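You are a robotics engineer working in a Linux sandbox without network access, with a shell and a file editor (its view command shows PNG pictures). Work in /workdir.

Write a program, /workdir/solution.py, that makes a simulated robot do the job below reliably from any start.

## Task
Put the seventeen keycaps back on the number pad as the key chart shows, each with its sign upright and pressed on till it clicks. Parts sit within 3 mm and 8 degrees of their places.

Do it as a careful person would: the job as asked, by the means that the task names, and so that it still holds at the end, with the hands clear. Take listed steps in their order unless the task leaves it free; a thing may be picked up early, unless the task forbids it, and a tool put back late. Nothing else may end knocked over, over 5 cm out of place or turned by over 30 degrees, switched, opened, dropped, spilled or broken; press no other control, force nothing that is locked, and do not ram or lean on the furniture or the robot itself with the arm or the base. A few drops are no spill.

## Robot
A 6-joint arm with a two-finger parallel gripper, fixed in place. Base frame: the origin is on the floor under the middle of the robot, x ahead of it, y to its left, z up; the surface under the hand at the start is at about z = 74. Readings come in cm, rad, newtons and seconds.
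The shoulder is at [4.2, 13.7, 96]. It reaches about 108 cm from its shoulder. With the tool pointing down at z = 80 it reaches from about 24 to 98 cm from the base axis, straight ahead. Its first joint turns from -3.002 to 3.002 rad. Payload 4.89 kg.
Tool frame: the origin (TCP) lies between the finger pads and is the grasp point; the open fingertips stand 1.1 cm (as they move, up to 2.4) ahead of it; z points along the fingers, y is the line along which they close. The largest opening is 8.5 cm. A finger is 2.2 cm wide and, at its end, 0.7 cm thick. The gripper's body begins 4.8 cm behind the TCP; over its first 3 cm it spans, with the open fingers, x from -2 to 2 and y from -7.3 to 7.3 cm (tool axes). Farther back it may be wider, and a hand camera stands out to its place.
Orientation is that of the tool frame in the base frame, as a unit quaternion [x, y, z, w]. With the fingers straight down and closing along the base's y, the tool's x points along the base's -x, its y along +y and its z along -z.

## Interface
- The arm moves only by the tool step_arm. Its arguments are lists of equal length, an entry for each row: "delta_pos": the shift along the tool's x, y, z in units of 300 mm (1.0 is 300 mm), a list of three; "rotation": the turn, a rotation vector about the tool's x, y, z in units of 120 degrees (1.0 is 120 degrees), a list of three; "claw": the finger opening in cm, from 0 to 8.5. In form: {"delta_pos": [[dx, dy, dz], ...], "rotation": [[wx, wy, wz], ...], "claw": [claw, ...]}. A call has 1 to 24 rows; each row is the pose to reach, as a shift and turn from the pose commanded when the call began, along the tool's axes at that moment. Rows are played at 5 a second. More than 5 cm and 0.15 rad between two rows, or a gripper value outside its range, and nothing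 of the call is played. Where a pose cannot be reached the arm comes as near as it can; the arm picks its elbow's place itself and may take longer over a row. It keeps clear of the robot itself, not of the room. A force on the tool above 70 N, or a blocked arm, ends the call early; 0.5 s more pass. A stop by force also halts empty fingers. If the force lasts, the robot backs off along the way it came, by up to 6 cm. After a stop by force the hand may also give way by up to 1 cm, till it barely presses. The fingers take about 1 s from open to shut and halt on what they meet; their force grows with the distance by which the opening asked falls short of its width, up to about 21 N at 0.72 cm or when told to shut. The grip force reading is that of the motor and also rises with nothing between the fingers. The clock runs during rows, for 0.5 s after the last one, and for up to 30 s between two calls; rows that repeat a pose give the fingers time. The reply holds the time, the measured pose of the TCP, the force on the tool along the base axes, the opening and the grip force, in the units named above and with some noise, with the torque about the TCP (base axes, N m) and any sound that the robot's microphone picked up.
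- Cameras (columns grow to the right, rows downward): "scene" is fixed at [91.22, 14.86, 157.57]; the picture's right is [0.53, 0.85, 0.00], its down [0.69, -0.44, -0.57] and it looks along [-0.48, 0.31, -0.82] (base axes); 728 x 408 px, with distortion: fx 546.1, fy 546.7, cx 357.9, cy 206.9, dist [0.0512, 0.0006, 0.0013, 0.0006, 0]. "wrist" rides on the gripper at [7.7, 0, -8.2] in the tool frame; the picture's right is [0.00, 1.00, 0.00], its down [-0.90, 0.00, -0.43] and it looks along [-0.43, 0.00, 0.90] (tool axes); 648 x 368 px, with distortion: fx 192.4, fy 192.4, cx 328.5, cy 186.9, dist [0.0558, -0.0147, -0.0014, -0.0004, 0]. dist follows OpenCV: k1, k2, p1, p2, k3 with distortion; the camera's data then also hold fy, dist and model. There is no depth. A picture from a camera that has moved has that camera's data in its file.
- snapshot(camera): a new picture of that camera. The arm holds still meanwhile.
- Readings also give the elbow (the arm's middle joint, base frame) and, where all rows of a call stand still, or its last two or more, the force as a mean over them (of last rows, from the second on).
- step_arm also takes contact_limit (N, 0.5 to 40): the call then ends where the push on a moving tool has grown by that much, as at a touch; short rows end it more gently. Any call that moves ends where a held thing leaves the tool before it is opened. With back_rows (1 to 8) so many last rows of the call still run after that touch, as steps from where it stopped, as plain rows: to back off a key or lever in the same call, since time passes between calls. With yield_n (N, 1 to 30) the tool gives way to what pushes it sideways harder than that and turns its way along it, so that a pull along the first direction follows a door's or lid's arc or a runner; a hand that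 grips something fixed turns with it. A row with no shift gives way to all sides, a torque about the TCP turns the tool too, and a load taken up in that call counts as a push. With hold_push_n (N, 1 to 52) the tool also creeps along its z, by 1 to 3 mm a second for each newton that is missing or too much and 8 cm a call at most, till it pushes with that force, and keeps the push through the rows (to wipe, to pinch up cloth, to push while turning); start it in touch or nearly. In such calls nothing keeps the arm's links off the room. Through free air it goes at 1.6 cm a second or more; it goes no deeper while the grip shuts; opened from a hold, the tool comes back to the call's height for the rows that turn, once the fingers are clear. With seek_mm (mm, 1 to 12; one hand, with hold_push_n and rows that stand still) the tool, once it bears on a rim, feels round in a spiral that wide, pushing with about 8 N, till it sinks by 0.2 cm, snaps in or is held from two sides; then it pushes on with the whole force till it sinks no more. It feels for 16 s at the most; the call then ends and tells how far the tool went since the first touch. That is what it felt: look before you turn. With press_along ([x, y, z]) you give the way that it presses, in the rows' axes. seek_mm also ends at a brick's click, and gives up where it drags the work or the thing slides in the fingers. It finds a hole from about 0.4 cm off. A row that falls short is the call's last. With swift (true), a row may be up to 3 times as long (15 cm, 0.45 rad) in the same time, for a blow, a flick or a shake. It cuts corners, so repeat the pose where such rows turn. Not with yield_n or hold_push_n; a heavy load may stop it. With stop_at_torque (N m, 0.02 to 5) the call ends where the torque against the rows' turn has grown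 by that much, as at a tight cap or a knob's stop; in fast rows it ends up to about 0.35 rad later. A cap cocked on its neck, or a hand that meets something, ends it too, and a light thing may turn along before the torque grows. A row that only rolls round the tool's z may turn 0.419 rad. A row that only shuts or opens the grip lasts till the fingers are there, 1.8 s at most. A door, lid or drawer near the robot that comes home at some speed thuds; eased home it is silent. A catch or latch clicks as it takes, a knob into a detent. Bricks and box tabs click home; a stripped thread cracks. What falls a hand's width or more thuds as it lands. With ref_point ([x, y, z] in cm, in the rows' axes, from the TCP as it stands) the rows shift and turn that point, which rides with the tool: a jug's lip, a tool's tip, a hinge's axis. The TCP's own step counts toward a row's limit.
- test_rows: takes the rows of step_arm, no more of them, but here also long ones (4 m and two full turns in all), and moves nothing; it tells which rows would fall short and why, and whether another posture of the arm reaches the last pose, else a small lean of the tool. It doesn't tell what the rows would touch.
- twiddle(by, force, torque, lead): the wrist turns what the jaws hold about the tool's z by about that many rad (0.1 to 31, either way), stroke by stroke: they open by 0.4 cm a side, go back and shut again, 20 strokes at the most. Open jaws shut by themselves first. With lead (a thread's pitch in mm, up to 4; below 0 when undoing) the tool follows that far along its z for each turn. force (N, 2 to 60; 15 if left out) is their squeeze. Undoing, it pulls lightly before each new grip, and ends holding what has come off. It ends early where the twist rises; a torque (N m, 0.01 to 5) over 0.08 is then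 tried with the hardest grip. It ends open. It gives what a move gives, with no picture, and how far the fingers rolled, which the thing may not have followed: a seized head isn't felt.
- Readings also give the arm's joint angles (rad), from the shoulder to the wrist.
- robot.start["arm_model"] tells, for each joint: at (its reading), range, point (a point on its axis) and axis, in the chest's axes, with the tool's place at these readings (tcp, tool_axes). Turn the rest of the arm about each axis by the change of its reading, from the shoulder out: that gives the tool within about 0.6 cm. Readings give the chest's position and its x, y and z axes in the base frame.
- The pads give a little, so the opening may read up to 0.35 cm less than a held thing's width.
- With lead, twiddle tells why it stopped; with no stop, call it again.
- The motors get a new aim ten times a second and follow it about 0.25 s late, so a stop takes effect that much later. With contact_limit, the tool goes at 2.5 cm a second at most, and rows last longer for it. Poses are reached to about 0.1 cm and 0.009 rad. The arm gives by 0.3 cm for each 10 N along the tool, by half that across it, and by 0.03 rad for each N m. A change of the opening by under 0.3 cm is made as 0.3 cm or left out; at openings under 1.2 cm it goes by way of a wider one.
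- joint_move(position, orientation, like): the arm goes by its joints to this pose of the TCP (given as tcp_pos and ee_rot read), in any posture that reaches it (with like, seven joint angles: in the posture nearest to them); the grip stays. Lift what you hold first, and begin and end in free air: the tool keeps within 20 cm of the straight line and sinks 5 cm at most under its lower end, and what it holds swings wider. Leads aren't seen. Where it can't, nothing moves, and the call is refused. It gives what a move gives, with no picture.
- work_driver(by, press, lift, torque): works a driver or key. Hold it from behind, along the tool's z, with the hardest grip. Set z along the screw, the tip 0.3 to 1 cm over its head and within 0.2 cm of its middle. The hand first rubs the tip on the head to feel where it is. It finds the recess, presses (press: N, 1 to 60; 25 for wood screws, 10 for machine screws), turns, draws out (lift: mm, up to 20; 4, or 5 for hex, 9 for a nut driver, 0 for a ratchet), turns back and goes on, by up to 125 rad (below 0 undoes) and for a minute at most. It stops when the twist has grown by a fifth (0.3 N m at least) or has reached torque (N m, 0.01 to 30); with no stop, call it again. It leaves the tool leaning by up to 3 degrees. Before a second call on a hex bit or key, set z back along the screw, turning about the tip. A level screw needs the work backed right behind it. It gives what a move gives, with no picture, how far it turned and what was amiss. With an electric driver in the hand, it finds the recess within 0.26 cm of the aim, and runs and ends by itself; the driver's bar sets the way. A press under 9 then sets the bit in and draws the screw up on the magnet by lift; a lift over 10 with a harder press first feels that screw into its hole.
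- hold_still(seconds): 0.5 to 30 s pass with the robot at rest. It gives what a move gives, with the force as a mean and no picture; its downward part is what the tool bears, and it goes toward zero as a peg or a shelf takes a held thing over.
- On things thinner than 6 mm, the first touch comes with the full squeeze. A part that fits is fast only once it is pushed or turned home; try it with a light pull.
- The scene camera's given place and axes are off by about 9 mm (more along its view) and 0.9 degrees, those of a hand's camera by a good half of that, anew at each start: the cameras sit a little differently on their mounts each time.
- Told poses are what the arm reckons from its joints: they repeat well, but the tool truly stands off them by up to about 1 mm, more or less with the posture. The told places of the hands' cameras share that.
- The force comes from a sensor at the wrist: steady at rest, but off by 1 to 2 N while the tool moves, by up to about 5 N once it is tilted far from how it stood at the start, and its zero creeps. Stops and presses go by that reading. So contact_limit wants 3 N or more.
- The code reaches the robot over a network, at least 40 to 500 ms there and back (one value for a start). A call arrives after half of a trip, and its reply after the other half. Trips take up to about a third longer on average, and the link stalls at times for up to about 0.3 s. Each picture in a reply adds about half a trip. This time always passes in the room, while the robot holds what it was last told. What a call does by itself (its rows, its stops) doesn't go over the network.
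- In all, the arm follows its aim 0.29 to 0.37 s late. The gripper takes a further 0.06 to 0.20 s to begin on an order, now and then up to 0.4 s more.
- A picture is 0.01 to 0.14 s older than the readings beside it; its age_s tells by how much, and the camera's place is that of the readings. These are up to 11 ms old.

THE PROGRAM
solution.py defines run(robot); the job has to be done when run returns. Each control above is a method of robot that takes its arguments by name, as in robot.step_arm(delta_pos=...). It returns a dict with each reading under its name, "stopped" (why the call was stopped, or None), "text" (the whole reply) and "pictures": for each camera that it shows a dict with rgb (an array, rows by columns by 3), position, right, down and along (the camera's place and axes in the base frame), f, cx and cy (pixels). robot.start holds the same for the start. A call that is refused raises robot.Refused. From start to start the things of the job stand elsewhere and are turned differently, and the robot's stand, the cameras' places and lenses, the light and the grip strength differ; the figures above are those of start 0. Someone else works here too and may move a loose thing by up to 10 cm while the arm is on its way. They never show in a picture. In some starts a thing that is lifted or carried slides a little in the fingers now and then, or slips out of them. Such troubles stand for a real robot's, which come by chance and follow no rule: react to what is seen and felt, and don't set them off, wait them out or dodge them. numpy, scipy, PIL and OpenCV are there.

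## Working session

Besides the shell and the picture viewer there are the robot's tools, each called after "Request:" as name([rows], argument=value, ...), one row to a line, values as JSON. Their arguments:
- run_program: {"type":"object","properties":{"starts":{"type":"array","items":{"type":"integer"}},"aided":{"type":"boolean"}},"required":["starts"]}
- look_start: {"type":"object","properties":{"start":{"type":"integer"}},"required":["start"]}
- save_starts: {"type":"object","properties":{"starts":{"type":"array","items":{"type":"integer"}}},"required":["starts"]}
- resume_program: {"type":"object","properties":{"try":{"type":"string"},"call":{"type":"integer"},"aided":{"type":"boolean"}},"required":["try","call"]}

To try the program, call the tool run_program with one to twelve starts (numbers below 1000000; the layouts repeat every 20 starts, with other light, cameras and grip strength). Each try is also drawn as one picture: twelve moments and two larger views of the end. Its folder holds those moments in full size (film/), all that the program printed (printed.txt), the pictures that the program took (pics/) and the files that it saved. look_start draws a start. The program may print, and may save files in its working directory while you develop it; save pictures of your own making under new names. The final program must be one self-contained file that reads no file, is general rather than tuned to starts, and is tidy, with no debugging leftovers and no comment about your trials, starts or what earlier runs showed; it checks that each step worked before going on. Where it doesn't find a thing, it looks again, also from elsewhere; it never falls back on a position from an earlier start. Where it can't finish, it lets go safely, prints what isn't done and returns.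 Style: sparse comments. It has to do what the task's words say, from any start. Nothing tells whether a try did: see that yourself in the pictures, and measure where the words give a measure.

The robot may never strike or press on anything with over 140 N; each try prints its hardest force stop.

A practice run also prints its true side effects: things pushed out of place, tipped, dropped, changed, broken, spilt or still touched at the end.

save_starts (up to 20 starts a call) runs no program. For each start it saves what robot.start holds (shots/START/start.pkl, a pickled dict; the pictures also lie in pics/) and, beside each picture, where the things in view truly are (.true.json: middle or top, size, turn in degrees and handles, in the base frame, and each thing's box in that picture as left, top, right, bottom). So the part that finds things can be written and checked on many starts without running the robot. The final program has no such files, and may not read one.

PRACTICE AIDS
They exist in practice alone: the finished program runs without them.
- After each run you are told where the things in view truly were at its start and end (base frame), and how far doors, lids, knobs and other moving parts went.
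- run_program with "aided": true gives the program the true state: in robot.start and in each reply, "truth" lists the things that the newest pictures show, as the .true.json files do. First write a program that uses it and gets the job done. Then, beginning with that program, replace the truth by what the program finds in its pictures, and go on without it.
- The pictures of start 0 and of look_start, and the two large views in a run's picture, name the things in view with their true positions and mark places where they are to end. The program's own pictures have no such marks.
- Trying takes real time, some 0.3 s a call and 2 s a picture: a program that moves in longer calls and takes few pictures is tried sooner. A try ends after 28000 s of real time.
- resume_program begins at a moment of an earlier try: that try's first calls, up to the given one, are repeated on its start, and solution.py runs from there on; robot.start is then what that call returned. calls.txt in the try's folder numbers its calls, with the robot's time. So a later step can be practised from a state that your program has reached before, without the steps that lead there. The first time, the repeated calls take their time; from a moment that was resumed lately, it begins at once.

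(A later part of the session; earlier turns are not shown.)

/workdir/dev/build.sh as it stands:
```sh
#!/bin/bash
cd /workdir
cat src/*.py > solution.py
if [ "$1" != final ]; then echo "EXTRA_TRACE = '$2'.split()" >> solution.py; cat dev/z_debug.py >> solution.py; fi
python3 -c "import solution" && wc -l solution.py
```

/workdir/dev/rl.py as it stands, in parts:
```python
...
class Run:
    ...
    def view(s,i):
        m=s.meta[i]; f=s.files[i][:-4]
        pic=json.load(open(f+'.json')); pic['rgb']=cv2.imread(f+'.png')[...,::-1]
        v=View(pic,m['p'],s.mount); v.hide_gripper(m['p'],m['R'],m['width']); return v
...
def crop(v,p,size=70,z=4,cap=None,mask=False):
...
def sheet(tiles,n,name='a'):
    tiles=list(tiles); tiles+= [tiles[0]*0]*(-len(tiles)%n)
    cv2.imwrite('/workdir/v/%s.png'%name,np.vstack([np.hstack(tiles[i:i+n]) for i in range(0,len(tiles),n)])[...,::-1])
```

```bash
cd /workdir && sed -n 300,342p src/i_job.py; cat dev/rl.py; dev/build.sh dev
```

```text
            views += [view] * bool(view)
            if view and len(views) > 1:
                facing = sum(unit(view.p - place) for view in views[-2:])
                readings = read_cap(place, views[-2:], 2.4, planes_about(facing, (0, 0.5, 0.9)), self.missing + UNDERSIDES, 1.0)
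                cap = self.accepted(readings, views[-2:], 0.0, key)
                if cap:
                    return cap
        return None

    def examine(self, lead):
        """Reads a cap from close by, if it can be last from above its grasp; None if there is no loose cap."""
        if lead.tilt > 0.7:
            normal = lead.R[:, 2]
            return self.circle(lead.middle, math.atan2(normal[1], normal[0]), lead.key)
        level = Cap(lead.key, lead.p, spin(lead.yaw))
        grasp = self.choose_grasp(level)
        yaw = tilt_and_yaw(grasp.tool(level)[1])[1] if grasp else self.arm.bearing(lead.p)
        self.arm.claw = grasp.opening if grasp else 3.0
        views = [self.look_from(lead.p, 14 * UP + 4 * heading(yaw + math.pi / 2), yaw)]
        if grasp and grasp.fits_pad and lead.tilt < 0.25 and self.travel(*self.hover(level, grasp)):
            views.append(self.look())
        for change in (-1.6, 3.1, 0.4, None):
            views = [view for view in views if view]
            readings = read_cap(lead.p, views, 1.3, planes_about(UP, (0, 0.4))) if len(views) > 1 else []
            cap = self.accepted(readings, views, 0.04 if change else 0.0)
            if cap or change is None or len(views) > 2 and (not readings or readings[0].score < 0.5):
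                return cap
            views.append(self.look_from(lead.p, 14 * UP + 5 * heading(yaw + change)))

    # Handling the caps

    def hover(self, cap, grasp):
        p, R = grasp.tool(cap)
        return self.raised(p, R, FREE_AIR, -R[:, 2], 2.5), R

    def choose_grasp(self, cap):
        """The grasp that has room and brings the cap nearest to the pad; None if none can be reached."""
        blocks = [lead.block() for lead in self.leads.values() if lead.key != cap.key and 1 < flat_distance(lead.p, cap.p) < 9]
        blocks += self.pad.blocks(self.seated) if self.pad.covers(cap.p, 9) else []
        floor = self.pad.p[2] - BOARD_THICKNESS * (cap.outline()[:, 2].min() < self.pad.p[2] - 0.25)
        best, best_cost = None, np.inf
        for grasp in grasps_for(cap.key):
            p, R = grasp.tool(cap)
import pickle, glob, json, time, sys, os
exec(''.join(open(f).read() for f in sorted(glob.glob('/workdir/src/*.py'))))
np.set_printoptions(precision=3,suppress=True,linewidth=170)
NAMES='lock slash star minus seven eight nine plus four five six one two three enter zero dot'.split()
class Run:
    def __init__(s,name):
        s.dir='/workdir/runs/'+name; s.meta=pickle.load(open(s.dir+'/views.pkl','rb'))
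        s.mount=s.meta[-1]['mount']; s.files=sorted(glob.glob(s.dir+'/pics/*_wrist.png'),key=lambda f:int(os.path.basename(f).split('_')[0]))[1:]
    def view(s,i):
        m=s.meta[i]; f=s.files[i][:-4]
        pic=json.load(open(f+'.json')); pic['rgb']=cv2.imread(f+'.png')[...,::-1]
        v=View(pic,m['p'],s.mount); v.hide_gripper(m['p'],m['R'],m['width']); return v
    def truth(s,i,key):
        for t in s.meta[i]['truth'] or []:
            if t['name'].startswith(NAMES[key]): return t
def crop(v,p,size=70,z=4,cap=None,mask=False):
    u=np.round(v.project(p)); im=v.rgb.copy()
    if mask: im[v.clear==0]+=[40,0,0]
    im=cv2.getRectSubPix(im,(size,size),(float(u[0]),float(u[1])))
    im=np.uint8(np.clip(cv2.resize(im,None,fx=z,fy=z,interpolation=cv2.INTER_CUBIC),0,255)).copy()
    if cap is not None:
        o=(v.project(cap.corners()[[4,5,7,6]])-u+size/2)*z-.5
        cv2.polylines(im,[np.int32(o)],True,(255,0,0),1)
    return im
def sheet(tiles,n,name='a'):
    tiles=list(tiles); tiles+= [tiles[0]*0]*(-len(tiles)%n)
    cv2.imwrite('/workdir/v/%s.png'%name,np.vstack([np.hstack(tiles[i:i+n]) for i in range(0,len(tiles),n)])[...,::-1])
1513 solution.py
```

Request:
run_program(starts=[0,1,5,10,13,16], aided=true)

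```text
start 0: the program ran to its end; ended at 1060 s after 603 calls; force stops 0; side effects: none; picture: runs/012_start0/film.png
truly, at the start (base frame, cm): lock keycap middle [34.7, 49.0, 75.1], turned -37.0 degrees; slash keycap middle [27.2, 49.6, 74.9], turned 119.0 degrees; star keycap middle [73.4, 51.0, 74.6], turned -139.0 degrees; minus keycap middle [39.6, 49.4, 75.1], turned 114.0 degrees; seven keycap middle [19.4, 47.3, 74.6], turned 26.0 degrees; eight keycap middle [64.4, 58.3, 75.1], turned 178.0 degrees; nine keycap middle [36.2, 54.6, 75.1], turned 94.0 degrees; four keycap middle [80.2, 52.1, 74.6], turned -118.0 degrees; five keycap middle [35.8, 44.8, 75.1], turned -2.0 degrees; six keycap middle [68.1, 48.0, 75.1], turned -33.0 degrees; one keycap middle [59.9, 40.8, 74.9], turned 77.0 degrees; two keycap middle [48.3, 41.8, 75.1], turned -47.0 degrees; three keycap middle [35.0, 40.6, 74.9], turned -89.0 degrees; plus keycap middle [41.8, 60.5, 75.1], turned 59.0 degrees; enter keycap middle [56.2, 64.8, 75.1], turned -174.0 degrees; zero keycap middle [72.3, 63.0, 75.0], turned 84.0 degrees
truly, at the end (base frame, cm): lock keycap middle [47.2, 54.6, 77.2], turned 1.0 degrees; slash keycap middle [49.1, 54.6, 77.2], turned 1.0 degrees; star keycap middle [51.0, 54.6, 77.2], turned 0.0 degrees; minus keycap middle [52.9, 54.6, 77.2], turned 0.0 degrees; seven keycap middle [47.2, 52.7, 77.2], turned -1.0 degrees; eight keycap middle [49.1, 52.7, 77.2], turned 0.0 degrees; nine keycap middle [51.0, 52.7, 77.2], turned 0.0 degrees; four keycap middle [47.2, 50.8, 77.2], turned 0.0 degrees; five keycap middle [49.1, 50.8, 77.2], turned 0.0 degrees; six keycap middle [51.0, 50.8, 77.2], turned 0.0 degrees; one keycap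 middle [47.2, 48.9, 77.2], turned 0.0 degrees; two keycap middle [49.1, 48.9, 77.2], turned 0.0 degrees; three keycap middle [51.0, 48.9, 77.2], turned 0.0 degrees; plus keycap middle [52.9, 51.8, 77.2], turned 0.0 degrees; enter keycap middle [52.9, 48.0, 77.2], turned -1.0 degrees; zero keycap middle [48.1, 47.0, 77.2], turned 0.0 degrees
All seventeen keycaps are on the pad and pressed home.
dev: t 1060 real 1126 calls 603 pics 122 {'put_on': 26, 'pick': 23, 'set_down': 5, 'search_near': 1, 'circle': 3, 'follow_pad': 0, 'survey': 1} slips 1

start 1: the program ran to its end; ended at 885 s after 497 calls; force stops 0; side effects: none; picture: runs/012_start1/film.png
truly, at the start (base frame, cm): lock keycap middle [60.7, 46.4, 75.1], turned -136.0 degrees; slash keycap middle [26.4, 40.6, 74.6], turned -10.0 degrees; star keycap middle [66.7, 47.6, 75.1], turned -101.0 degrees; minus keycap middle [43.6, 47.0, 75.1], turned -101.0 degrees; seven keycap middle [23.9, 53.8, 75.1], turned 170.0 degrees; eight keycap middle [56.3, 68.2, 75.1], turned -71.0 degrees; nine keycap middle [62.2, 57.6, 75.1], turned -81.0 degrees; four keycap middle [71.1, 56.1, 74.6], turned -164.0 degrees; five keycap middle [29.3, 53.6, 75.1], turned 36.0 degrees; six keycap middle [62.3, 53.4, 75.1], turned 176.0 degrees; one keycap middle [58.6, 52.5, 75.1], turned 84.0 degrees; two keycap middle [32.1, 47.0, 75.1], turned 156.0 degrees; three keycap middle [52.4, 53.7, 75.1], turned 73.0 degrees; plus keycap middle [31.2, 67.3, 75.1], turned 125.0 degrees; enter keycap middle [62.2, 67.3, 75.1], turned -107.0 degrees; zero keycap middle [34.2, 59.8, 75.1], turned 23.0 degrees
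truly, at the end (base frame, cm): lock keycap middle [42.2, 59.6, 77.2], turned 0.0 degrees; slash keycap middle [44.1, 59.6, 77.2], turned 0.0 degrees; star keycap middle [46.0, 59.6, 77.2], turned 0.0 degrees; minus keycap middle [47.9, 59.6, 77.2], turned 0.0 degrees; seven keycap middle [42.2, 57.7, 77.2], turned 0.0 degrees; eight keycap middle [44.1, 57.7, 77.2], turned 0.0 degrees; nine keycap middle [46.0, 57.7, 77.2], turned 0.0 degrees; four keycap middle [42.2, 55.8, 77.2], turned 1.0 degrees; five keycap middle [44.1, 55.8, 77.2], turned 0.0 degrees; six keycap middle [46.0, 55.8, 77.2], turned 0.0 degrees; one keycap middle [42.2, 53.9, 77.2], turned 0.0 degrees; two keycap middle [44.1, 53.9, 77.2], turned 0.0 degrees; three keycap middle [46.0, 53.9, 77.2], turned 0.0 degrees; plus keycap middle [47.9, 56.8, 77.2], turned 1.0 degrees; enter keycap middle [47.9, 53.0, 77.2], turned 0.0 degrees; zero keycap middle [43.1, 52.0, 77.2], turned 0.0 degrees
All seventeen keycaps are on the pad and pressed home.
dev: t 885 real 934 calls 497 pics 96 {'put_on': 20, 'pick': 18, 'set_down': 1, 'search_near': 0, 'circle': 0, 'follow_pad': 0, 'survey': 1} slips 0

start 5: the program ran to its end; ended at 2224 s after 1061 calls; force stops 0; side effects: none; picture: runs/012_start5/film.png
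truly, at the start (base frame, cm): lock keycap middle [40.8, 48.1, 75.1], turned -131.0 degrees; slash keycap middle [26.6, 46.8, 74.6], turned 57.0 degrees; star keycap middle [78.6, 42.2, 74.6], turned 128.0 degrees; minus keycap middle [32.2, 49.4, 75.1], turned -177.0 degrees; seven keycap middle [27.6, 38.4, 74.6], turned 81.0 degrees; eight keycap middle [60.4, 65.7, 75.0], turned -157.0 degrees; nine keycap middle [48.9, 61.1, 75.1], turned 108.0 degrees; four keycap middle [68.4, 35.2, 74.6], turned 114.0 degrees; five keycap middle [39.3, 42.5, 75.1], turned -78.0 degrees; six keycap middle [64.2, 48.7, 75.1], turned 122.0 degrees; one keycap middle [50.7, 40.4, 74.9], turned -160.0 degrees; two keycap middle [63.4, 44.5, 75.1], turned -136.0 degrees; three keycap middle [44.3, 42.3, 75.1], turned 89.0 degrees; plus keycap middle [44.0, 61.1, 75.1], turned -121.0 degrees; enter keycap middle [58.4, 52.3, 75.1], turned 26.0 degrees; zero keycap middle [55.3, 60.7, 75.1], turned 12.0 degrees
truly, at the end (base frame, cm): lock keycap middle [47.2, 54.6, 77.2], turned -3.0 degrees; slash keycap middle [42.2, 48.2, 75.3], turned -155.0 degrees; star keycap middle [51.0, 54.6, 77.2], turned -1.0 degrees; minus keycap middle [52.9, 54.6, 77.2], turned 0.0 degrees; seven keycap middle [47.2, 52.7, 77.2], turned 0.0 degrees; eight keycap middle [49.1, 52.7, 77.2], turned 0.0 degrees; nine keycap middle [51.0, 52.7, 77.2], turned 0.0 degrees; four keycap middle [47.2, 50.8, 77.2], turned 0.0 degrees; five keycap middle [49.1, 50.8, 77.2], turned 0.0 degrees; six keycap middle [51.0, 50.8, 77.2], turned 0.0 degrees; one keycap middle [47.2, 48.9, 77.2], turned 0.0 degrees; two keycap middle [49.1, 48.9, 77.2], turned 0.0 degrees; three keycap middle [51.0, 48.9, 77.2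], turned 0.0 degrees; plus keycap middle [52.9, 51.8, 77.2], turned 0.0 degrees; enter keycap middle [52.9, 47.9, 77.2], turned 0.0 degrees; zero keycap middle [48.1, 47.0, 77.2], turned 1.0 degrees
Not on the pad: /
dev: t 2224 real 2448 calls 1061 pics 334 {'put_on': 23, 'pick': 21, 'set_down': 4, 'search_near': 3, 'circle': 21, 'follow_pad': 0, 'survey': 5} slips 2

start 10: the program ran to its end; ended at 1071 s after 574 calls; force stops 0; side effects: none; picture: runs/012_start10/film.png
truly, at the start (base frame, cm): lock keycap middle [37.4, 50.8, 74.9], turned 4.0 degrees; slash keycap middle [30.8, 44.2, 74.6], turned 78.0 degrees; star keycap middle [74.3, 48.9, 74.6], turned -157.0 degrees; minus keycap middle [66.2, 55.3, 75.1], turned 101.0 degrees; seven keycap middle [35.0, 55.4, 75.1], turned -165.0 degrees; eight keycap middle [75.5, 71.7, 75.1], turned 146.0 degrees; nine keycap middle [34.6, 71.8, 75.1], turned -87.0 degrees; four keycap middle [78.0, 60.7, 74.6], turned -4.0 degrees; five keycap middle [50.0, 50.7, 74.9], turned 6.0 degrees; six keycap middle [43.3, 49.9, 74.6], turned -120.0 degrees; one keycap middle [55.5, 52.6, 75.1], turned -169.0 degrees; two keycap middle [45.8, 60.0, 75.1], turned 3.0 degrees; three keycap middle [46.9, 54.4, 75.1], turned -173.0 degrees; plus keycap middle [39.6, 64.4, 75.1], turned -106.0 degrees; enter keycap middle [67.5, 64.0, 75.1], turned -131.0 degrees; zero keycap middle [46.4, 70.6, 75.1], turned -45.0 degrees
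truly, at the end (base frame, cm): lock keycap middle [52.2, 64.6, 77.2], turned 0.0 degrees; slash keycap middle [54.1, 64.6, 77.2], turned 1.0 degrees; star keycap middle [56.0, 64.6, 77.2], turned -2.0 degrees; minus keycap middle [57.9, 64.6, 77.2], turned 0.0 degrees; seven keycap middle [52.2, 62.7, 77.2], turned 0.0 degrees; eight keycap middle [54.1, 62.7, 77.2], turned 0.0 degrees; nine keycap middle [56.0, 62.7, 77.2], turned 4.0 degrees; four keycap middle [52.2, 60.8, 77.2], turned 1.0 degrees; five keycap middle [54.1, 60.8, 77.2], turned 0.0 degrees; six keycap middle [56.0, 60.8, 77.2], turned -1.0 degrees; one keycap middle [52.2, 58.9, 77.2], turned 0.0 degrees; two keycap middle [54.1, 58.9, 77.2], turned 0.0 degrees; three keycap middle [56.0, 58.9, 77.2], turned 1.0 degrees; plus keycap middle [57.9, 61.8, 77.2], turned 5.0 degrees; enter keycap middle [57.9, 58.0, 77.2], turned 0.0 degrees; zero keycap middle [53.1, 57.0, 77.2], turned 0.0 degrees
All seventeen keycaps are on the pad and pressed home.
dev: t 1071 real 1146 calls 574 pics 105 {'put_on': 23, 'pick': 22, 'set_down': 5, 'search_near': 0, 'circle': 0, 'follow_pad': 0, 'survey': 1} slips 0

start 13: the program ran to its end; ended at 1083 s after 572 calls; force stops 0; side effects: none; picture: runs/012_start13/film.png
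truly, at the start (base frame, cm): lock keycap middle [51.0, 54.7, 75.1], turned -104.0 degrees; slash keycap middle [30.3, 42.7, 74.6], turned -61.0 degrees; star keycap middle [87.1, 59.9, 74.6], turned 0.0 degrees; minus keycap middle [63.9, 40.9, 74.6], turned 16.0 degrees; seven keycap middle [39.3, 45.0, 74.6], turned -174.0 degrees; eight keycap middle [48.6, 69.8, 75.1], turned -85.0 degrees; nine keycap middle [59.7, 66.3, 75.1], turned 92.0 degrees; four keycap middle [83.4, 48.4, 74.6], turned 34.0 degrees; five keycap middle [46.1, 44.9, 74.6], turned -115.0 degrees; six keycap middle [78.1, 46.8, 75.1], turned -27.0 degrees; one keycap middle [51.4, 50.2, 75.1], turned -42.0 degrees; two keycap middle [56.7, 46.7, 75.1], turned -48.0 degrees; three keycap middle [51.7, 45.4, 74.9], turned 141.0 degrees; plus keycap middle [47.0, 65.3, 75.1], turned -95.0 degrees; enter keycap middle [72.3, 61.4, 75.1], turned -145.0 degrees; zero keycap middle [78.8, 61.9, 75.1], turned 25.0 degrees
truly, at the end (base frame, cm): lock keycap middle [57.2, 59.6, 77.2], turned 1.0 degrees; slash keycap middle [59.1, 59.6, 77.2], turned 0.0 degrees; star keycap middle [61.0, 59.6, 77.2], turned 0.0 degrees; minus keycap middle [62.9, 59.6, 77.2], turned 0.0 degrees; seven keycap middle [57.2, 57.7, 77.2], turned 0.0 degrees; eight keycap middle [59.1, 57.7, 77.2], turned -1.0 degrees; nine keycap middle [61.0, 57.7, 77.2], turned 0.0 degrees; four keycap middle [57.2, 55.8, 77.2], turned 1.0 degrees; five keycap middle [59.1, 55.8, 77.2], turned -1.0 degrees; six keycap middle [61.0, 55.8, 77.2], turned -1.0 degrees; one keycap middle [57.2, 53.9, 77.2], turned 0.0 degrees; two keycap middle [59.1, 53.9, 77.2], turned 2.0 degrees; three keycap middle [61.0, 53.9, 77.2],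 turned 0.0 degrees; plus keycap middle [62.9, 56.7, 77.2], turned 0.0 degrees; enter keycap middle [62.9, 52.9, 77.2], turned 0.0 degrees; zero keycap middle [58.1, 52.0, 77.2], turned 0.0 degrees
All seventeen keycaps are on the pad and pressed home.
dev: t 1083 real 1097 calls 572 pics 109 {'put_on': 24, 'pick': 21, 'set_down': 4, 'search_near': 1, 'circle': 0, 'follow_pad': 0, 'survey': 1} slips 0

start 16: the program ran to its end; ended at 1110 s after 569 calls; force stops 0; side effects: none; picture: runs/012_start16/film.png
truly, at the start (base frame, cm): lock keycap middle [48.6, 51.4, 75.1], turned 125.0 degrees; slash keycap middle [32.0, 48.4, 74.6], turned 61.0 degrees; star keycap middle [73.8, 65.3, 74.6], turned 65.0 degrees; minus keycap middle [65.4, 52.2, 75.1], turned 35.0 degrees; seven keycap middle [19.0, 56.0, 74.6], turned -109.0 degrees; eight keycap middle [63.0, 74.6, 75.1], turned -7.0 degrees; nine keycap middle [54.3, 72.3, 75.1], turned 180.0 degrees; four keycap middle [82.2, 64.2, 74.6], turned 8.0 degrees; five keycap middle [36.5, 53.1, 75.1], turned -57.0 degrees; six keycap middle [40.8, 50.1, 74.8], turned 35.0 degrees; one keycap middle [58.6, 58.6, 75.1], turned -101.0 degrees; two keycap middle [36.1, 60.1, 75.1], turned -161.0 degrees; three keycap middle [40.8, 54.8, 75.1], turned 4.0 degrees; plus keycap middle [40.1, 65.9, 75.1], turned -4.0 degrees; enter keycap middle [50.2, 71.1, 75.1], turned 100.0 degrees; zero keycap middle [36.2, 73.4, 75.1], turned 151.0 degrees
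truly, at the end (base frame, cm): lock keycap middle [47.2, 64.6, 77.2], turned 2.0 degrees; slash keycap middle [49.1, 64.6, 77.2], turned 0.0 degrees; star keycap middle [51.0, 64.6, 77.2], turned 1.0 degrees; minus keycap middle [52.9, 64.6, 77.2], turned 0.0 degrees; seven keycap middle [47.2, 62.7, 77.2], turned 0.0 degrees; eight keycap middle [49.1, 62.7, 77.2], turned 0.0 degrees; nine keycap middle [51.0, 62.7, 77.2], turned 0.0 degrees; four keycap middle [47.2, 60.8, 77.2], turned -1.0 degrees; five keycap middle [49.1, 60.8, 77.2], turned 0.0 degrees; six keycap middle [51.0, 60.8, 77.2], turned 0.0 degrees; one keycap middle [47.2, 58.9, 77.2], turned -1.0 degrees; two keycap middle [49.1, 58.9, 77.2], turned 0.0 degrees; three keycap middle [51.0, 58.9, 77.2], turned 0.0 degrees; plus keycap middle [52.9, 61.8, 77.2], turned 1.0 degrees; enter keycap middle [52.9, 57.9, 77.2], turned 0.0 degrees; zero keycap middle [48.1, 57.0, 77.2], turned 0.0 degrees
All seventeen keycaps are on the pad and pressed home.
dev: t 1110 real 1097 calls 569 pics 104 {'put_on': 22, 'pick': 22, 'set_down': 4, 'search_near': 0, 'circle': 1, 'follow_pad': 0, 'survey': 1} slips 0
```

```bash
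cd /workdir; grep -n "left the tool" runs/012_start5/trace.txt runs/012_start0/trace.txt | cut -c1-250; grep -n "^put_on\|^survey\|^review" runs/012_start5/trace.txt | tr '\n' ';' | cut -c1-900
```

```text
runs/012_start5/trace.txt:470:      c359 t635 [59.3  48.31 77.81] F [-0.6, 1.0, -0.8] w 0.0 stopped in row 11: the held thing left the tool; the command
runs/012_start5/trace.txt:526:      c400 t708 [44.15 53.   81.41] F [-0.3, -0.2, -0.5] w 0.0 stopped in row 9: the held thing left the tool; the commande
runs/012_start0/trace.txt:250:      c198 t349 [50.4  52.81 81.22] F [-0.5, -0.3, -0.3] w 0.0 stopped in row 20: the held thing left the tool; the command
25:survey  0;35:put_on  14;62:put_on  14;79:put_on  0;114:put_on  13;149:put_on  6;189:put_on  11;206:put_on  11;240:put_on  15;280:put_on  7;313:put_on  9;352:put_on  10;386:put_on  12;423:put_on  3;455:put_on  5;474:put_on  5;511:put_on  1;541:put_on  1;559:put_on  1;622:put_on  8;654:put_on  4;687:put_on  16;704:put_on  16;740:put_on  2;771:review ;774:survey  1;867:review ;870:survey  2;956:review ;959:survey  3;1044:review ;1047:survey  4;1133:review ;
```

View /workdir/runs/012_start5/film.png

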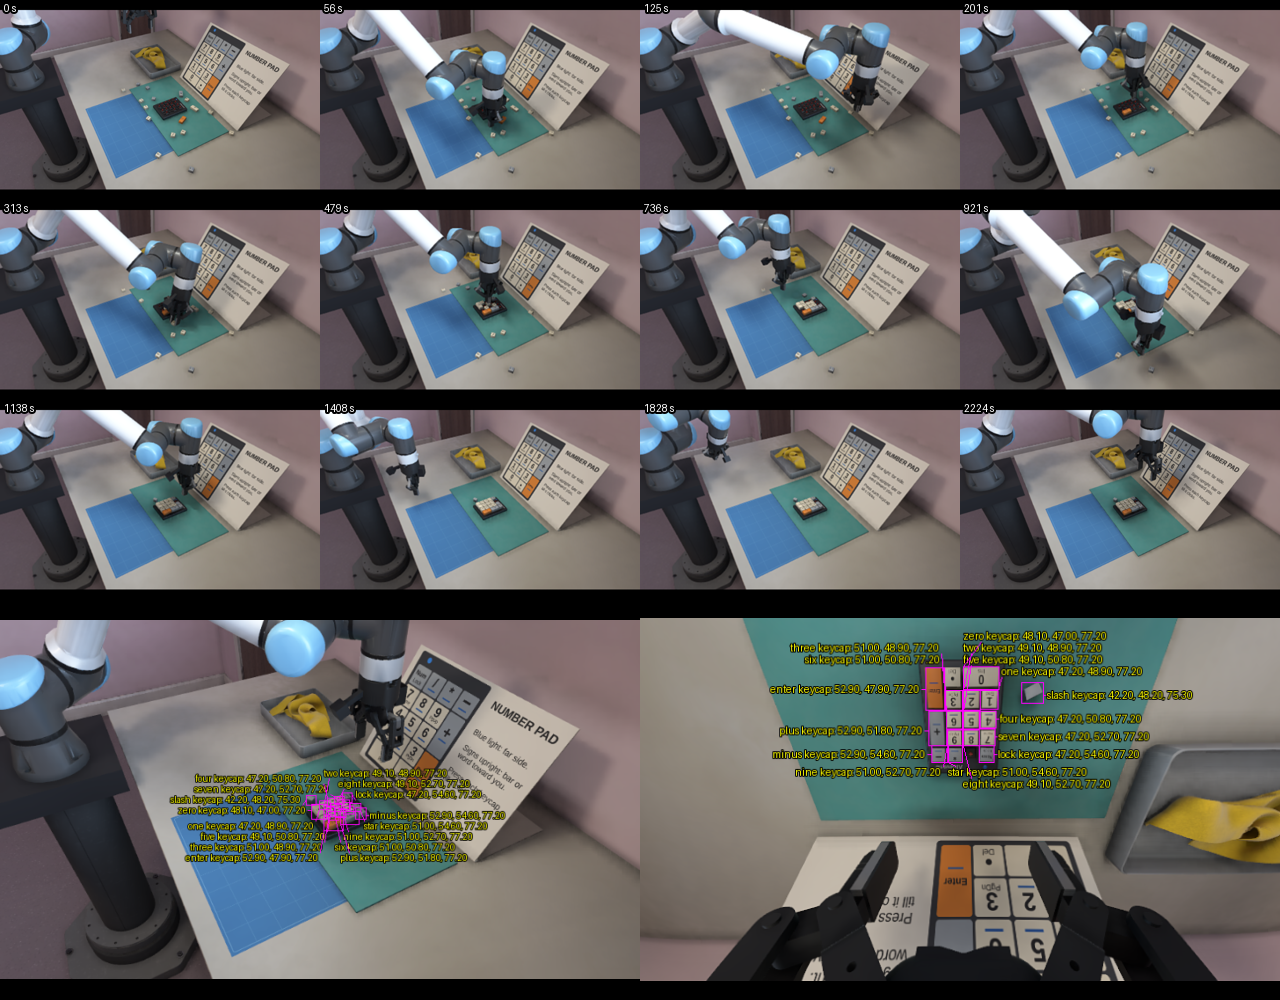

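```bash
cd /workdir && sed -n 511,621p runs/012_start5/trace.txt | cut -c1-230
```

```text
put_on  1
  examine  </ [26.59 46.83 75.51] tilt 26 yaw 57.4 s 0.95/1>
    choose_grasp-> <G / w 1.8 lean 0.00 bite 0.40 shift 0.0 land [0.000 0.000]> <-  </ [26.59 46.83 75.51] tilt 0 yaw 57.4 s 0.00/0>
    v76 truth slash keycap [26.6, 46.8, 74.6] 57.0 0 [74.0, 75.1]
    v77 truth slash keycap [26.6, 46.8, 74.6] 57.0 0 [74.0, 75.1]
    read_cap-> [</ [26.56 46.84 75.19] tilt 4 yaw 57.4 s 0.95/2> <Num Lock [25.53 47.49 74.24] tilt 41 yaw -114.8 s 0.58/2> <7 [26.57 46.82 75.2 ] tilt 28 yaw 59.9 s 0.56/2>] <- [26.59 46.83 75.51] [v76 v77]
  examine-> </ [26.56 46.84 75.18] tilt 0 yaw 57.4 s 0.95/0>
  choose_grasp-> <G / w 1.8 lean 0.00 bite 0.40 shift 0.0 land [0.000 0.000]> <-  </ [26.56 46.84 75.18] tilt 0 yaw 57.4 s 0.95/0>
  pick  </ [26.56 46.84 75.18] tilt 0 yaw 57.4 s 0.95/0> <G / w 1.8 lean 0.00 bite 0.40 shift 0.0 land [0.000 0.000]>
    c394 t692 [26.61 46.75 80.78] F [-0.9, 0.3, -0.7] w 2.81 
    c395 t694 [26.55 46.89 77.13] F [-0.9, -0.6, 0.6] w 2.81 
    c396 t696 [26.51 46.84 77.19] F [-1.2, 0.5, -0.4] w 2.81 
    c397 t698 [26.51 46.84 77.18] F [-0.9, 0.4, -0.3] w 1.65 
  pick-> True
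  place 
      c400 t708 [44.15 53.   81.41] F [-0.3, -0.2, -0.5] w 0.0 stopped in row 9: the held thing left the tool; the commande
    carry-> False <-  [49.07 54.64 80.22]
  place-> False
  search_near  [44.15 53.01 79.41]
    v78 truth slash keycap [41.1, 53.7, 75.1] -168.0 180 [74.5, 75.6]
    v79 truth slash keycap [41.1, 53.7, 75.1] -168.0 180 [74.5, 75.6]
    scan_pad 
      v80 call 408
      pad_stays-> True <-  v80
    read_unread  [44.15 53.01 79.41] 2
      circle  [41.17 53.76 75.74]
        v81 truth slash keycap [41.1, 53.7, 75.1] -168.0 180 [74.5, 75.6]
        v82 truth slash keycap [41.1, 53.7, 75.1] -168.0 180 [74.5, 75.6]
        read_cap-> [<under [41.16 53.68 75.64] tilt 7 yaw 101.2 s 0.83/2> <underw [41.17 53.65 75.66] tilt 91 yaw 93.3 s 0.49/2> <* [40.66 53.54 75.67] tilt 4 yaw -77.6 s 0.46/2>] <- [41.17 53.76 75.74] [v81 v82]
      circle-> </ [41.19 53.54 74.5 ] tilt 173 yaw -78.1 s 0.83/0>
put_on  1
  examine  </ [41.19 53.54 74.5 ] tilt 173 yaw -78.1 s 0.83/0>
    circle  [41.18 53.61 75.07] -1.369 1
      v83 truth slash keycap [41.1, 53.7, 75.1] -168.0 180 [74.5, 75.6]
      v84 truth slash keycap [41.1, 53.7, 75.1] -168.0 180 [74.5, 75.6]
      read_cap-> [<under [41.2  53.68 75.69] tilt 7 yaw 11.5 s 0.74/2> <* [41.7  53.79 75.68] tilt 4 yaw 99.9 s 0.45/2> <underw [41.19 53.72 75.67] tilt 11 yaw 11.5 s 0.42/2>] <- [41.18 53.61 75.07] [v83 v84]
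    circle-> </ [41.24 53.55 74.54] tilt 173 yaw 19.1 s 0.74/0>
  examine-> </ [41.24 53.55 74.54] tilt 173 yaw 19.1 s 0.74/0>
  choose_grasp-> <G / w 1.8 lean -2.35 bite 0.75 shift -0.4 land [-0.692 1.000]> <-  </ [41.24 53.55 74.54] tilt 173 yaw 19.1 s 0.74/0>
  v85 truth slash keycap [41.1, 53.7, 75.1] -168.0 180 [74.5, 75.6]
  pick  </ [41.24 53.55 74.54] tilt 173 yaw 19.1 s 0.74/0> <G / w 1.8 lean -2.35 bite 0.75 shift -0.4 land [-0.692 1.000]>
    c420 t759 [42.01 49.61 80.98] F [0.0, 0.8, -0.4] w 2.81 
    c421 t762 [41.45 52.28 77.47] F [-0.1, 0.3, 0.2] w 2.81 
    c422 t764 [41.45 52.27 77.48] F [-0.3, 0.4, 0.8] w 1.81 
  pick-> True
  set_down  [[41.51 47.83 74.54] [58.76 47.83 74.54] [41.76 59.08 74.54]]
    carry-> True <-  [41.1  49.79 77.18]
    c425 t770 [41.08 49.78 77.47] F [-1.5, 0.8, -0.8] w 1.81 stopped in row 4: the force on the tool changed by as much a
put_on  1
  examine  </ [41.62 47.25 75.64] tilt 95 yaw 12.0 s 0.00/0>
    circle  [41.5  47.81 75.69] -1.364 1
      v86 truth slash keycap [41.5, 47.9, 75.3] -167.0 95 [74.4, 76.3]
      v87 truth slash keycap [41.5, 47.9, 75.3] -167.0 95 [74.4, 76.3]
      read_cap-> [<7 [40.68 51.25 71.97] tilt 55 yaw -163.4 s -1.57/2> <* [41.31 46.73 75.48] tilt 101 yaw -11.3 s -1.63/2> <4 [42.24 48.54 75.42] tilt 58 yaw 146.2 s -1.64/2>] <- [41.5  47.81 75.69] [v86 v87]
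      v88 truth slash keycap [41.5, 47.9, 75.3] -167.0 95 [74.4, 76.3]
      read_cap-> [<7 [42.11 48.75 75.46] tilt 73 yaw -177.3 s -1.70/2> </ [42.47 48.28 76.13] tilt 18 yaw -179.0 s -1.77/2> <4 [42.34 48.41 75.57] tilt 63 yaw 179.4 s -1.91/2>] <- [41.5  47.81 75.69] [v87 v88]
      v89 truth slash keycap [41.5, 47.9, 75.3] -167.0 95 [74.4, 76.3]
      read_cap-> [<7 [42.42 48.5  76.17] tilt 56 yaw -139.4 s -0.81/2> <* [42.43 47.48 74.74] tilt 23 yaw 32.8 s -1.59/2> <4 [42.04 47.77 74.63] tilt 28 yaw -50.8 s -1.72/2>] <- [41.5  47.81 75.69] [v88 v89]
      v90 truth slash keycap [41.5, 47.9, 75.3] -167.0 95 [74.4, 76.3]
      read_cap-> [<4 [41.34 48.52 75.32] tilt 80 yaw -169.3 s -0.55/2> <7 [41.   48.47 76.15] tilt 48 yaw -92.7 s -0.96/2> </ [40.79 48.35 75.97] tilt 47 yaw -68.8 s -1.42/2>] <- [41.5  47.81 75.69] [v89 v90]
      v91 truth slash keycap [41.5, 47.9, 75.3] -167.0 95 [74.4, 76.3]
      read_cap-> [<under [41.32 48.45 75.6 ] tilt 95 yaw -167.4 s 0.47/2> <* [40.97 48.23 75.51] tilt 96 yaw -69.4 s -0.04/2> <7 [41.25 48.53 76.  ] tilt 41 yaw -124.8 s -0.04/2>] <- [41.5  47.81 75.69] [v90 v91]
      v92 truth slash keycap [41.5, 47.9, 75.3] -167.0 95 [74.4, 76.3]
      read_cap-> [<. [41.2  48.29 75.6 ] tilt 87 yaw -49.1 s -0.05/2> <under [41.38 48.31 75.64] tilt 85 yaw -75.6 s -0.14/2> <7 [41.23 48.28 75.62] tilt 50 yaw -29.3 s -0.24/2>] <- [41.5  47.81 75.69] [v91 v92]
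      v93 truth slash keycap [41.5, 47.9, 75.3] -167.0 95 [74.4, 76.3]
      read_cap-> [<* [42.4  47.29 73.16] tilt 78 yaw -62.9 s -0.64/2> <. [40.98 48.35 75.78] tilt 47 yaw -10.0 s -1.02/2> <under [41.11 48.58 75.88] tilt 39 yaw 127.4 s -1.02/2>] <- [41.5  47.81 75.69] [v92 v93]
      v94 truth slash keycap [41.5, 47.9, 75.3] -167.0 95 [74.4, 76.3]
      read_cap-> [<7 [40.71 48.53 74.67] tilt 19 yaw -176.9 s -1.64/2> </ [41.29 49.1  75.42] tilt 28 yaw -76.7 s -1.67/2> <4 [40.98 47.33 74.8 ] tilt 89 yaw 58.3 s -1.70/2>] <- [41.5  47.81 75.69] [v93 v94]
  search_near  [41.62 47.25 75.64]
    v95 truth slash keycap [41.5, 47.9, 75.3] -167.0 95 [74.4, 76.3]
    v96 truth slash keycap [41.5, 47.9, 75.3] -167.0 95 [74.4, 76.3]
    scan_pad 
      v97 call 454
      pad_stays-> True <-  v97
    read_unread  [41.62 47.25 75.64] 2
      circle  [41.5  47.95 75.74]
        v98 truth slash keycap [41.5, 47.9, 75.3] -167.0 95 [74.4, 76.3]
        v99 truth slash keycap [41.5, 47.9, 75.3] -167.0 95 [74.4, 76.3]
        read_cap-> [</ [40.94 49.08 75.18] tilt 19 yaw -58.9 s -1.31/2> <4 [42.02 47.25 75.29] tilt 93 yaw 131.0 s -1.70/2> <* [42.21 47.09 75.78] tilt 87 yaw 130.2 s -1.71/2>] <- [41.5  47.95 75.74] [v98 v99]
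        v100 truth slash keycap [41.5, 47.9, 75.3] -167.0 95 [74.4, 76.3]
        read_cap-> [<* [42.05 45.72 76.52] tilt 41 yaw -3.1 s -1.79/2> </ [40.52 47.7  75.38] tilt 29 yaw 51.0 s -1.79/2> <7 [42.5  48.18 76.24] tilt 55 yaw 166.6 s -1.82/2>] <- [41.5  47.95 75.74] [v99 v100]
        v101 truth slash keycap [41.5, 47.9, 75.3] -167.0 95 [74.4, 76.3]
        read_cap-> [<7 [42.36 48.46 76.07] tilt 53 yaw -145.4 s -1.37/2> <* [42.24 47.41 74.8 ] tilt 29 yaw -5.0 s -1.65/2> <4 [42.2  47.72 74.75] tilt 89 yaw -16.6 s -1.77/2>] <- [41.5  47.95 75.74] [v100 v101]
        v102 truth slash keycap [41.5, 47.9, 75.3] -167.0 95 [74.4, 76.3]
        read_cap-> [<7 [40.46 48.05 75.67] tilt 68 yaw -58.9 s -0.94/2> <under [41.86 48.49 74.29] tilt 92 yaw 128.8 s -1.62/2> <* [42.   48.99 74.58] tilt 21 yaw 170.4 s -1.64/2>] <- [41.5  47.95 75.74] [v101 v102]
        v103 truth slash keycap [41.5, 47.9, 75.3] -167.0 95 [74.4, 76.3]
        read_cap-> [<* [41.69 48.65 75.34] tilt 83 yaw 170.8 s -1.14/2> <7 [40.73 48.37 76.16] tilt 21 yaw -69.3 s -1.52/2> <under [42.53 49.4  76.02] tilt 90 yaw 144.7 s -1.78/2>] <- [41.5  47.95 75.74] [v102 v103]
        v104 truth slash keycap [41.5, 47.9, 75.3] -167.0 95 [74.4, 76.3]
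        read_cap-> [<under [41.32 48.41 75.52] tilt 95 yaw -76.3 s -0.06/2> <4 [41.04 48.37 75.57] tilt 90 yaw -72.8 s -0.50/2> <* [41.32 48.4  75.09] tilt 81 yaw -169.5 s -0.60/2>] <- [41.5  47.95 75.74] [v103 v104]
        v105 truth slash keycap [41.5, 47.9, 75.3] -167.0 95 [74.4, 76.3]
        read_cap-> [<underw [41.73 48.02 74.74] tilt 91 yaw -171.7 s -0.68/2> <under [41.19 48.54 75.78] tilt 38 yaw 134.3 s -0.98/2> <4 [40.97 48.46 75.73] tilt 24 yaw -63.2 s -1.09/2>] <- [41.5  47.95 75.74] [v104 v105]
        v106 truth slash keycap [41.5, 47.9, 75.3] -167.0 95 [74.4, 76.3]
        read_cap-> [<* [40.09 48.1  75.89] tilt 37 yaw -178.4 s -1.42/2> <7 [40.44 47.93 75.63] tilt 87 yaw 94.4 s -1.58/2> <4 [40.35 47.94 75.4 ] tilt 18 yaw -174.4 s -1.63/2>] <- [41.5  47.95 75.74] [v105 v106]
      circle  [28.   53.45 75.74]
        v107 truth slash keycap [41.5, 47.9, 75.3] -167.0 95 [74.4, 76.3]
        v108 truth slash keycap [41.5, 47.9, 75.3] -167.0 95 [74.4, 76.3]
        read_cap-> [<* [26.23 55.39 74.27] tilt 41 yaw 61.3 s 0.01/2> <7 [27.55 53.24 76.03] tilt 69 yaw 64.1 s -0.37/2> <4 [27.56 53.36 75.88] tilt 49 yaw -2.9 s -0.51/2>] <- [28.   53.45 75.74] [v107 v108]
        v109 truth slash keycap [41.5, 47.9, 75.3] -167.0 95 [74.4, 76.3]
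        read_cap-> [<7 [26.29 54.92 75.1 ] tilt 37 yaw 116.3 s 0.23/2> <4 [26.55 53.68 76.5 ] tilt 98 yaw -80.5 s 0.06/2> <* [24.97 54.36 74.74] tilt 16 yaw -79.3 s 0.06/2>] <- [28.   53.45 75.74] [v108 v109]
        v110 truth slash keycap [41.5, 47.9, 75.3] -167.0 95 [74.4, 76.3]
        read_cap-> [<7 [24.8  54.68 74.32] tilt 49 yaw -41.9 s 0.13/2> </ [24.99 54.91 74.06] tilt 75 yaw -56.6 s 0.01/2> <4 [25.88 55.46 74.46] tilt 106 yaw 175.5 s -0.01/2>] <- [28.   53.45 75.74] [v109 v110]
        v111 truth slash keycap [41.5, 47.9, 75.3] -167.0 95 [74.4, 76.3]
        read_cap-> [<7 [26.42 55.43 75.24] tilt 79 yaw -19.5 s 0.18/2> <* [29.21 55.82 77.86] tilt 17 yaw 85.4 s 0.08/2> </ [26.37 54.94 75.67] tilt 27 yaw 132.4 s 0.05/2>] <- [28.   53.45 75.74] [v110 v111]
        v112 truth slash keycap [41.5, 47.9, 75.3] -167.0 95 [74.4, 76.3]
        read_cap-> [<7 [25.52 54.88 75.42] tilt 89 yaw -46.9 s 0.13/2> <4 [25.57 54.99 75.67] tilt 73 yaw -74.5 s -0.03/2> </ [28.04 51.76 74.05] tilt 59 yaw -4.1 s -0.94/2>] <- [28.   53.45 75.74] [v111 v112]
        v113 truth slash keycap [41.5, 47.9, 75.3] -167.0 95 [74.4, 76.3]
        read_cap-> [<* [25.86 55.09 77.79] tilt 48 yaw 53.7 s 0.13/2> </ [27.98 52.96 75.48] tilt 34 yaw 5.2 s -1.31/2> <7 [28.   55.02 75.33] tilt 20 yaw -173.7 s -1.45/2>] <- [28.   53.45 75.74] [v112 v113]
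        v114 truth slash keycap [41.5, 47.9, 75.3] -167.0 95 [74.4, 76.3]
        read_cap-> [<* [26.09 54.57 76.85] tilt 94 yaw -162.7 s 0.19/2> <4 [26.84 54.47 75.9 ] tilt 95 yaw -164.1 s 0.11/2> <7 [26.64 54.25 76.14] tilt 84 yaw -168.2 s 0.00/2>] <- [28.   53.45 75.74] [v113 v114]
        v115 truth slash keycap [41.5, 47.9, 75.3] -167.0 95 [74.4, 76.3]
        read_cap-> [<* [26.36 54.59 76.54] tilt 38 yaw -152.0 s 0.08/2> <4 [26.7  54.47 76.09] tilt 36 yaw -165.3 s 0.02/2> </ [25.95 53.75 77.15] tilt 25 yaw 9.4 s -0.42/2>] <- [28.   53.45 75.74] [v114 v115]
```

```bash
cd /workdir && sed -n 771,870p runs/012_start5/trace.txt | grep -v "^ *v[0-9]" | cut -c1-170; sed -n 1,24p runs/012_start5/trace.txt | cut -c1-170
```

```text
review 
  pad_stays-> True <-  v135
survey  1
  scan_pad 
    pad_stays-> True <-  v136
  read_unread  [50.01 50.83 74.54] 4
    circle  [26.47 59.32 75.74]
      read_cap-> [<under [25.51 55.39 77.4 ] tilt 78 yaw 34.6 s 0.09/2> <underw [25.57 55.68 77.26] tilt 60 yaw 112.9 s -0.19/2> </ [27.52 62.11 75.96] tilt 49 yaw -150.4
      read_cap-> [<under [24.89 56.65 76.21] tilt 99 yaw 2.2 s -0.04/2> <underw [24.25 57.3  75.  ] tilt 104 yaw 148.9 s -0.32/2> </ [28.22 58.01 75.42] tilt 79 yaw 4.2 s
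      read_cap-> [</ [27.2  59.41 75.93] tilt 37 yaw 144.7 s 0.17/2> <under [26.77 59.15 75.36] tilt 106 yaw 10.2 s 0.17/2> <underw [26.83 59.21 75.47] tilt 105 yaw 74.1 
      read_cap-> [<under [27.04 59.19 75.86] tilt 96 yaw 177.9 s 0.11/2> <underw [26.66 59.1  75.18] tilt 39 yaw -83.2 s 0.09/2> </ [26.77 61.3  75.28] tilt 34 yaw 9.0 s 
      read_cap-> [<under [25.13 55.39 75.4 ] tilt 45 yaw -1.3 s 0.08/2> </ [27.86 60.54 75.46] tilt 55 yaw -2.5 s -0.15/2> <underw [25.11 55.96 75.96] tilt 69 yaw -9.5 s 
      read_cap-> [<under [25.14 58.4  75.89] tilt 44 yaw -7.5 s 0.08/2> <underw [25.23 57.86 75.09] tilt 95 yaw 142.0 s -0.20/2> </ [27.89 60.41 75.36] tilt 22 yaw 4.2 s 
      read_cap-> [<under [27.17 58.85 75.28] tilt 37 yaw 173.1 s -0.04/2> </ [24.96 58.2  75.74] tilt 4 yaw 178.7 s -0.04/2> <underw [26.48 59.25 76.1 ] tilt 41 yaw -177.
      read_cap-> [<under [25.14 56.63 75.8 ] tilt 33 yaw 159.9 s 0.06/2> </ [25.26 61.06 75.36] tilt 58 yaw 34.0 s 0.06/2> <underw [25.23 56.76 75.27] tilt 60 yaw 88.4 s 
    circle  [62.88 67.09 75.74]
      read_cap-> [<under [63.44 67.   76.24] tilt 118 yaw 39.9 s 0.52/2> </ [62.82 66.79 76.46] tilt 96 yaw -83.8 s 0.22/2> <underw [63.25 66.98 76.2 ] tilt 37 yaw 100.2 
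      read_cap-> [</ [62.3  67.92 74.98] tilt 90 yaw -84.4 s 0.04/2> <underw [63.08 68.13 74.76] tilt 40 yaw 120.5 s -0.26/2>] <- [62.88 67.09 75.74] [v163 v164]
      read_cap-> [<under [60.74 68.2  74.83] tilt 45 yaw -29.0 s 0.29/2> </ [61.65 68.16 74.9 ] tilt 36 yaw -69.9 s 0.11/2> <underw [60.81 68.16 74.97] tilt 58 yaw 125.8 
      read_cap-> [<under [61.79 68.25 75.12] tilt 67 yaw -85.2 s 0.04/2> <underw [61.9  68.22 75.32] tilt 74 yaw -74.1 s -0.25/2> </ [61.4  65.42 75.68] tilt 49 yaw 77.8 
      read_cap-> [<under [63.31 68.27 75.13] tilt 51 yaw 35.8 s 0.32/2> <underw [63.4  68.25 75.18] tilt 58 yaw -95.5 s -0.25/2> </ [62.8  65.48 74.82] tilt 79 yaw 90.7 s
      read_cap-> [<underw [62.25 67.14 74.07] tilt 43 yaw 92.0 s -0.08/2> <under [61.48 67.4  75.48] tilt 92 yaw 88.8 s -0.10/2> </ [60.97 67.25 78.84] tilt 28 yaw 103.6 
      read_cap-> [<under [61.22 68.21 74.43] tilt 67 yaw -122.8 s 0.18/2> <underw [61.47 68.12 74.32] tilt 62 yaw -84.6 s -0.17/2> </ [61.68 65.92 75.78] tilt 64 yaw 90.9
      read_cap-> [</ [61.67 67.62 75.66] tilt 76 yaw -78.9 s 0.01/2> <under [62.99 67.71 75.59] tilt 49 yaw -1.5 s -0.06/2>] <- [62.88 67.09 75.74] [v169 v170]
    circle  [22.77 56.2  75.74]
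      read_cap-> [</ [24.39 54.07 75.17] tilt 24 yaw -67.3 s 0.19/2> <under [24.54 53.98 75.4 ] tilt 72 yaw 99.9 s 0.04/2> <underw [24.46 54.07 75.74] tilt 56 yaw 89.9 s 
      read_cap-> [<under [23.65 55.35 76.21] tilt 103 yaw 168.2 s 0.14/2> </ [23.75 54.1  75.32] tilt 79 yaw -105.8 s 0.06/2> <underw [23.84 55.17 76.83] tilt 96 yaw 56.3
      read_cap-> [<under [23.45 55.48 75.91] tilt 51 yaw -25.7 s 0.12/2> </ [24.12 53.93 76.01] tilt 27 yaw -98.9 s 0.06/2> <underw [23.44 55.46 75.97] tilt 58 yaw 95.3 s
      read_cap-> [</ [24.73 54.6  75.84] tilt 94 yaw 153.0 s 0.04/2> <under [21.77 56.15 76.27] tilt 49 yaw -18.5 s 0.02/2>] <- [22.77 56.2  75.74] [v174 v175]
      read_cap-> [<under [25.23 54.95 77.71] tilt 79 yaw 140.1 s 0.14/2> </ [22.11 53.37 76.49] tilt 18 yaw 74.0 s -0.01/2> <underw [25.26 55.34 78.02] tilt 11 yaw 61.0 s
      read_cap-> [<under [25.38 53.59 76.62] tilt 107 yaw 127.9 s 0.17/2> </ [23.71 54.41 77.52] tilt 9 yaw 100.3 s 0.04/2> <underw [25.81 51.72 74.8 ] tilt 4 yaw -116.3 
      read_cap-> [<under [26.47 53.42 75.78] tilt 34 yaw 55.4 s 0.17/2> </ [26.18 53.85 76.  ] tilt 1 yaw -172.0 s 0.06/2> <underw [26.96 53.14 75.29] tilt 108 yaw 30.4 s
      read_cap-> [<under [25.22 54.8  75.02] tilt 65 yaw 117.4 s 0.02/2> </ [24.2  54.3  75.81] tilt 62 yaw 123.2 s -0.06/2> <underw [23.66 54.96 76.54] tilt 51 yaw 129.4
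    circle  [39.15 18.1  75.74]
      read_cap-> [<under [40.73 17.53 76.08] tilt 110 yaw -111.1 s -1.84/2> </ [40.52 16.92 76.9 ] tilt 97 yaw 95.4 s -1.86/2> <underw [40.91 17.77 75.76] tilt 37 yaw 103
      read_cap-> [</ [37.69 18.43 75.6 ] tilt 29 yaw 113.5 s -1.91/2> <underw [40.7  19.65 74.39] tilt 57 yaw 6.6 s -2.00/2> <under [40.21 19.41 74.66] tilt 56 yaw -89.6 
      read_cap-> [</ [37.4  18.44 75.57] tilt 50 yaw 93.6 s -1.25/2> <under [41.28 19.91 75.77] tilt 45 yaw 3.1 s -2.07/2> <underw [40.64 19.74 74.93] tilt 75 yaw 85.7 s 
      read_cap-> [</ [39.7  16.02 75.74] tilt 71 yaw -81.9 s -0.06/2> <underw [40.65 19.68 75.25] tilt 35 yaw -1.6 s -2.01/2> <under [40.73 20.06 75.98] tilt 41 yaw 178.9
      read_cap-> [</ [36.19 15.66 75.11] tilt 104 yaw -81.8 s -0.06/2> <under [41.13 19.13 74.11] tilt 23 yaw 44.3 s -1.66/2> <underw [41.06 19.13 74.07] tilt 98 yaw 77.7
      read_cap-> [</ [41.18 16.6  75.95] tilt 31 yaw -93.1 s -0.11/2> <under [38.64 19.93 75.35] tilt 96 yaw 38.9 s -1.84/2> <underw [38.64 19.85 75.18] tilt 100 yaw 76.1
      read_cap-> [<under [36.8  18.98 75.22] tilt 56 yaw 0.8 s -0.74/2> </ [41.74 18.98 75.81] tilt 33 yaw 105.8 s -1.05/2> <underw [36.68 18.99 75.3 ] tilt 64 yaw 69.5 s
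      read_cap-> [<under [36.67 18.93 75.46] tilt 48 yaw 38.2 s -1.70/2> </ [38.53 18.92 75.32] tilt 48 yaw -81.4 s -1.84/2> <underw [36.64 18.94 75.31] tilt 70 yaw 89.6 
review 
  pad_stays-> True <-  v189
survey  2
find_pad 
  v0 call 4
calibrate_camera 
  v1 call 6
  v2 call 8
  v3 call 10
  v4 call 12
  v5 call 15
  v6 call 18
  touch_board 
    c19 t45 [49.92 52.56 84.81] F [0.1, 0.0, -0.2] w 0.0 
    c20 t49 [50.08 55.56 87.36] F [-0.1, -0.2, -0.5] w 0.0 
    v7 call 21
    c22 t51 [58.44 46.51 80.54] F [-0.1, 0.3, 0.2] w 0.0 
    c23 t53 [58.46 46.63 78.58] F [0.3, -0.3, 0.9] w 0.0 
    c24 t56 [58.51 46.58 76.94] F [-0.1, 0.5, 0.9] w 0.0 stopped in row 11: the force on the tool changed by as much 
    c25 t57 [58.52 46.6  76.94] F [-2.3, -2.7, 5.2] w 0.0 
    c26 t58 [58.52 46.6  80.55] F [-0.5, 0.4, -0.6] w 0.0 
  touch_board-> 74.540
calibrate_camera-> True
locate_chart 
  v8 call 29
  v9 call 31
  find_chart-> <Block [52.67 78.34 83.93] [-0.02 -0.87  0.49] [23.6 15.   4. ]> <- [v8 v9] <Pad [50.01 50.83 74.54] -0.14>
```

```bash
cd /workdir && cat > dev/t19.py <<'E'
exec(open('dev/rl.py').read())
r=Run('012_start5')
tiles=[]
for i in list(range(86,95))+list(range(98,107)):
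    v=r.view(i); tiles.append(crop(v,np.array([41.5,47.9,75.3]),50,4)); print(i,v.p-[41.5,47.9,75.3], np.degrees(np.arctan2(*(v.p-[41.5,47.9,75.3])[1::-1])).round())
sheet(tiles,6)
E
python3 dev/t19.py
```

```text
86 [ -1.293 -12.27   15.432] -96.0
87 [  7.058 -10.069  15.513] -55.0
88 [11.859 -2.905 15.512] -14.0
89 [10.8    5.628 15.455] 28.0
90 [ 4.442 11.443 15.384] 69.0
91 [-4.133 11.299 15.615] 110.0
92 [-10.797   5.674  15.352] 152.0
93 [-12.122  -2.674  15.525] -168.0
94 [-7.168 -9.945 15.515] -126.0
98 [ -4.807 -10.848  15.438] -114.0
99 [  3.638 -11.484  15.536] -72.0
100 [10.259 -6.135 15.497] -31.0
101 [11.783  2.066 15.51 ] 10.0
102 [ 7.571  9.519 15.51 ] 52.0
103 [-0.586 11.988 15.542] 93.0
104 [-8.208  8.731 15.469] 133.0
105 [-11.985   1.084  15.532] 175.0
106 [-9.656 -7.082 15.531] -144.0
```

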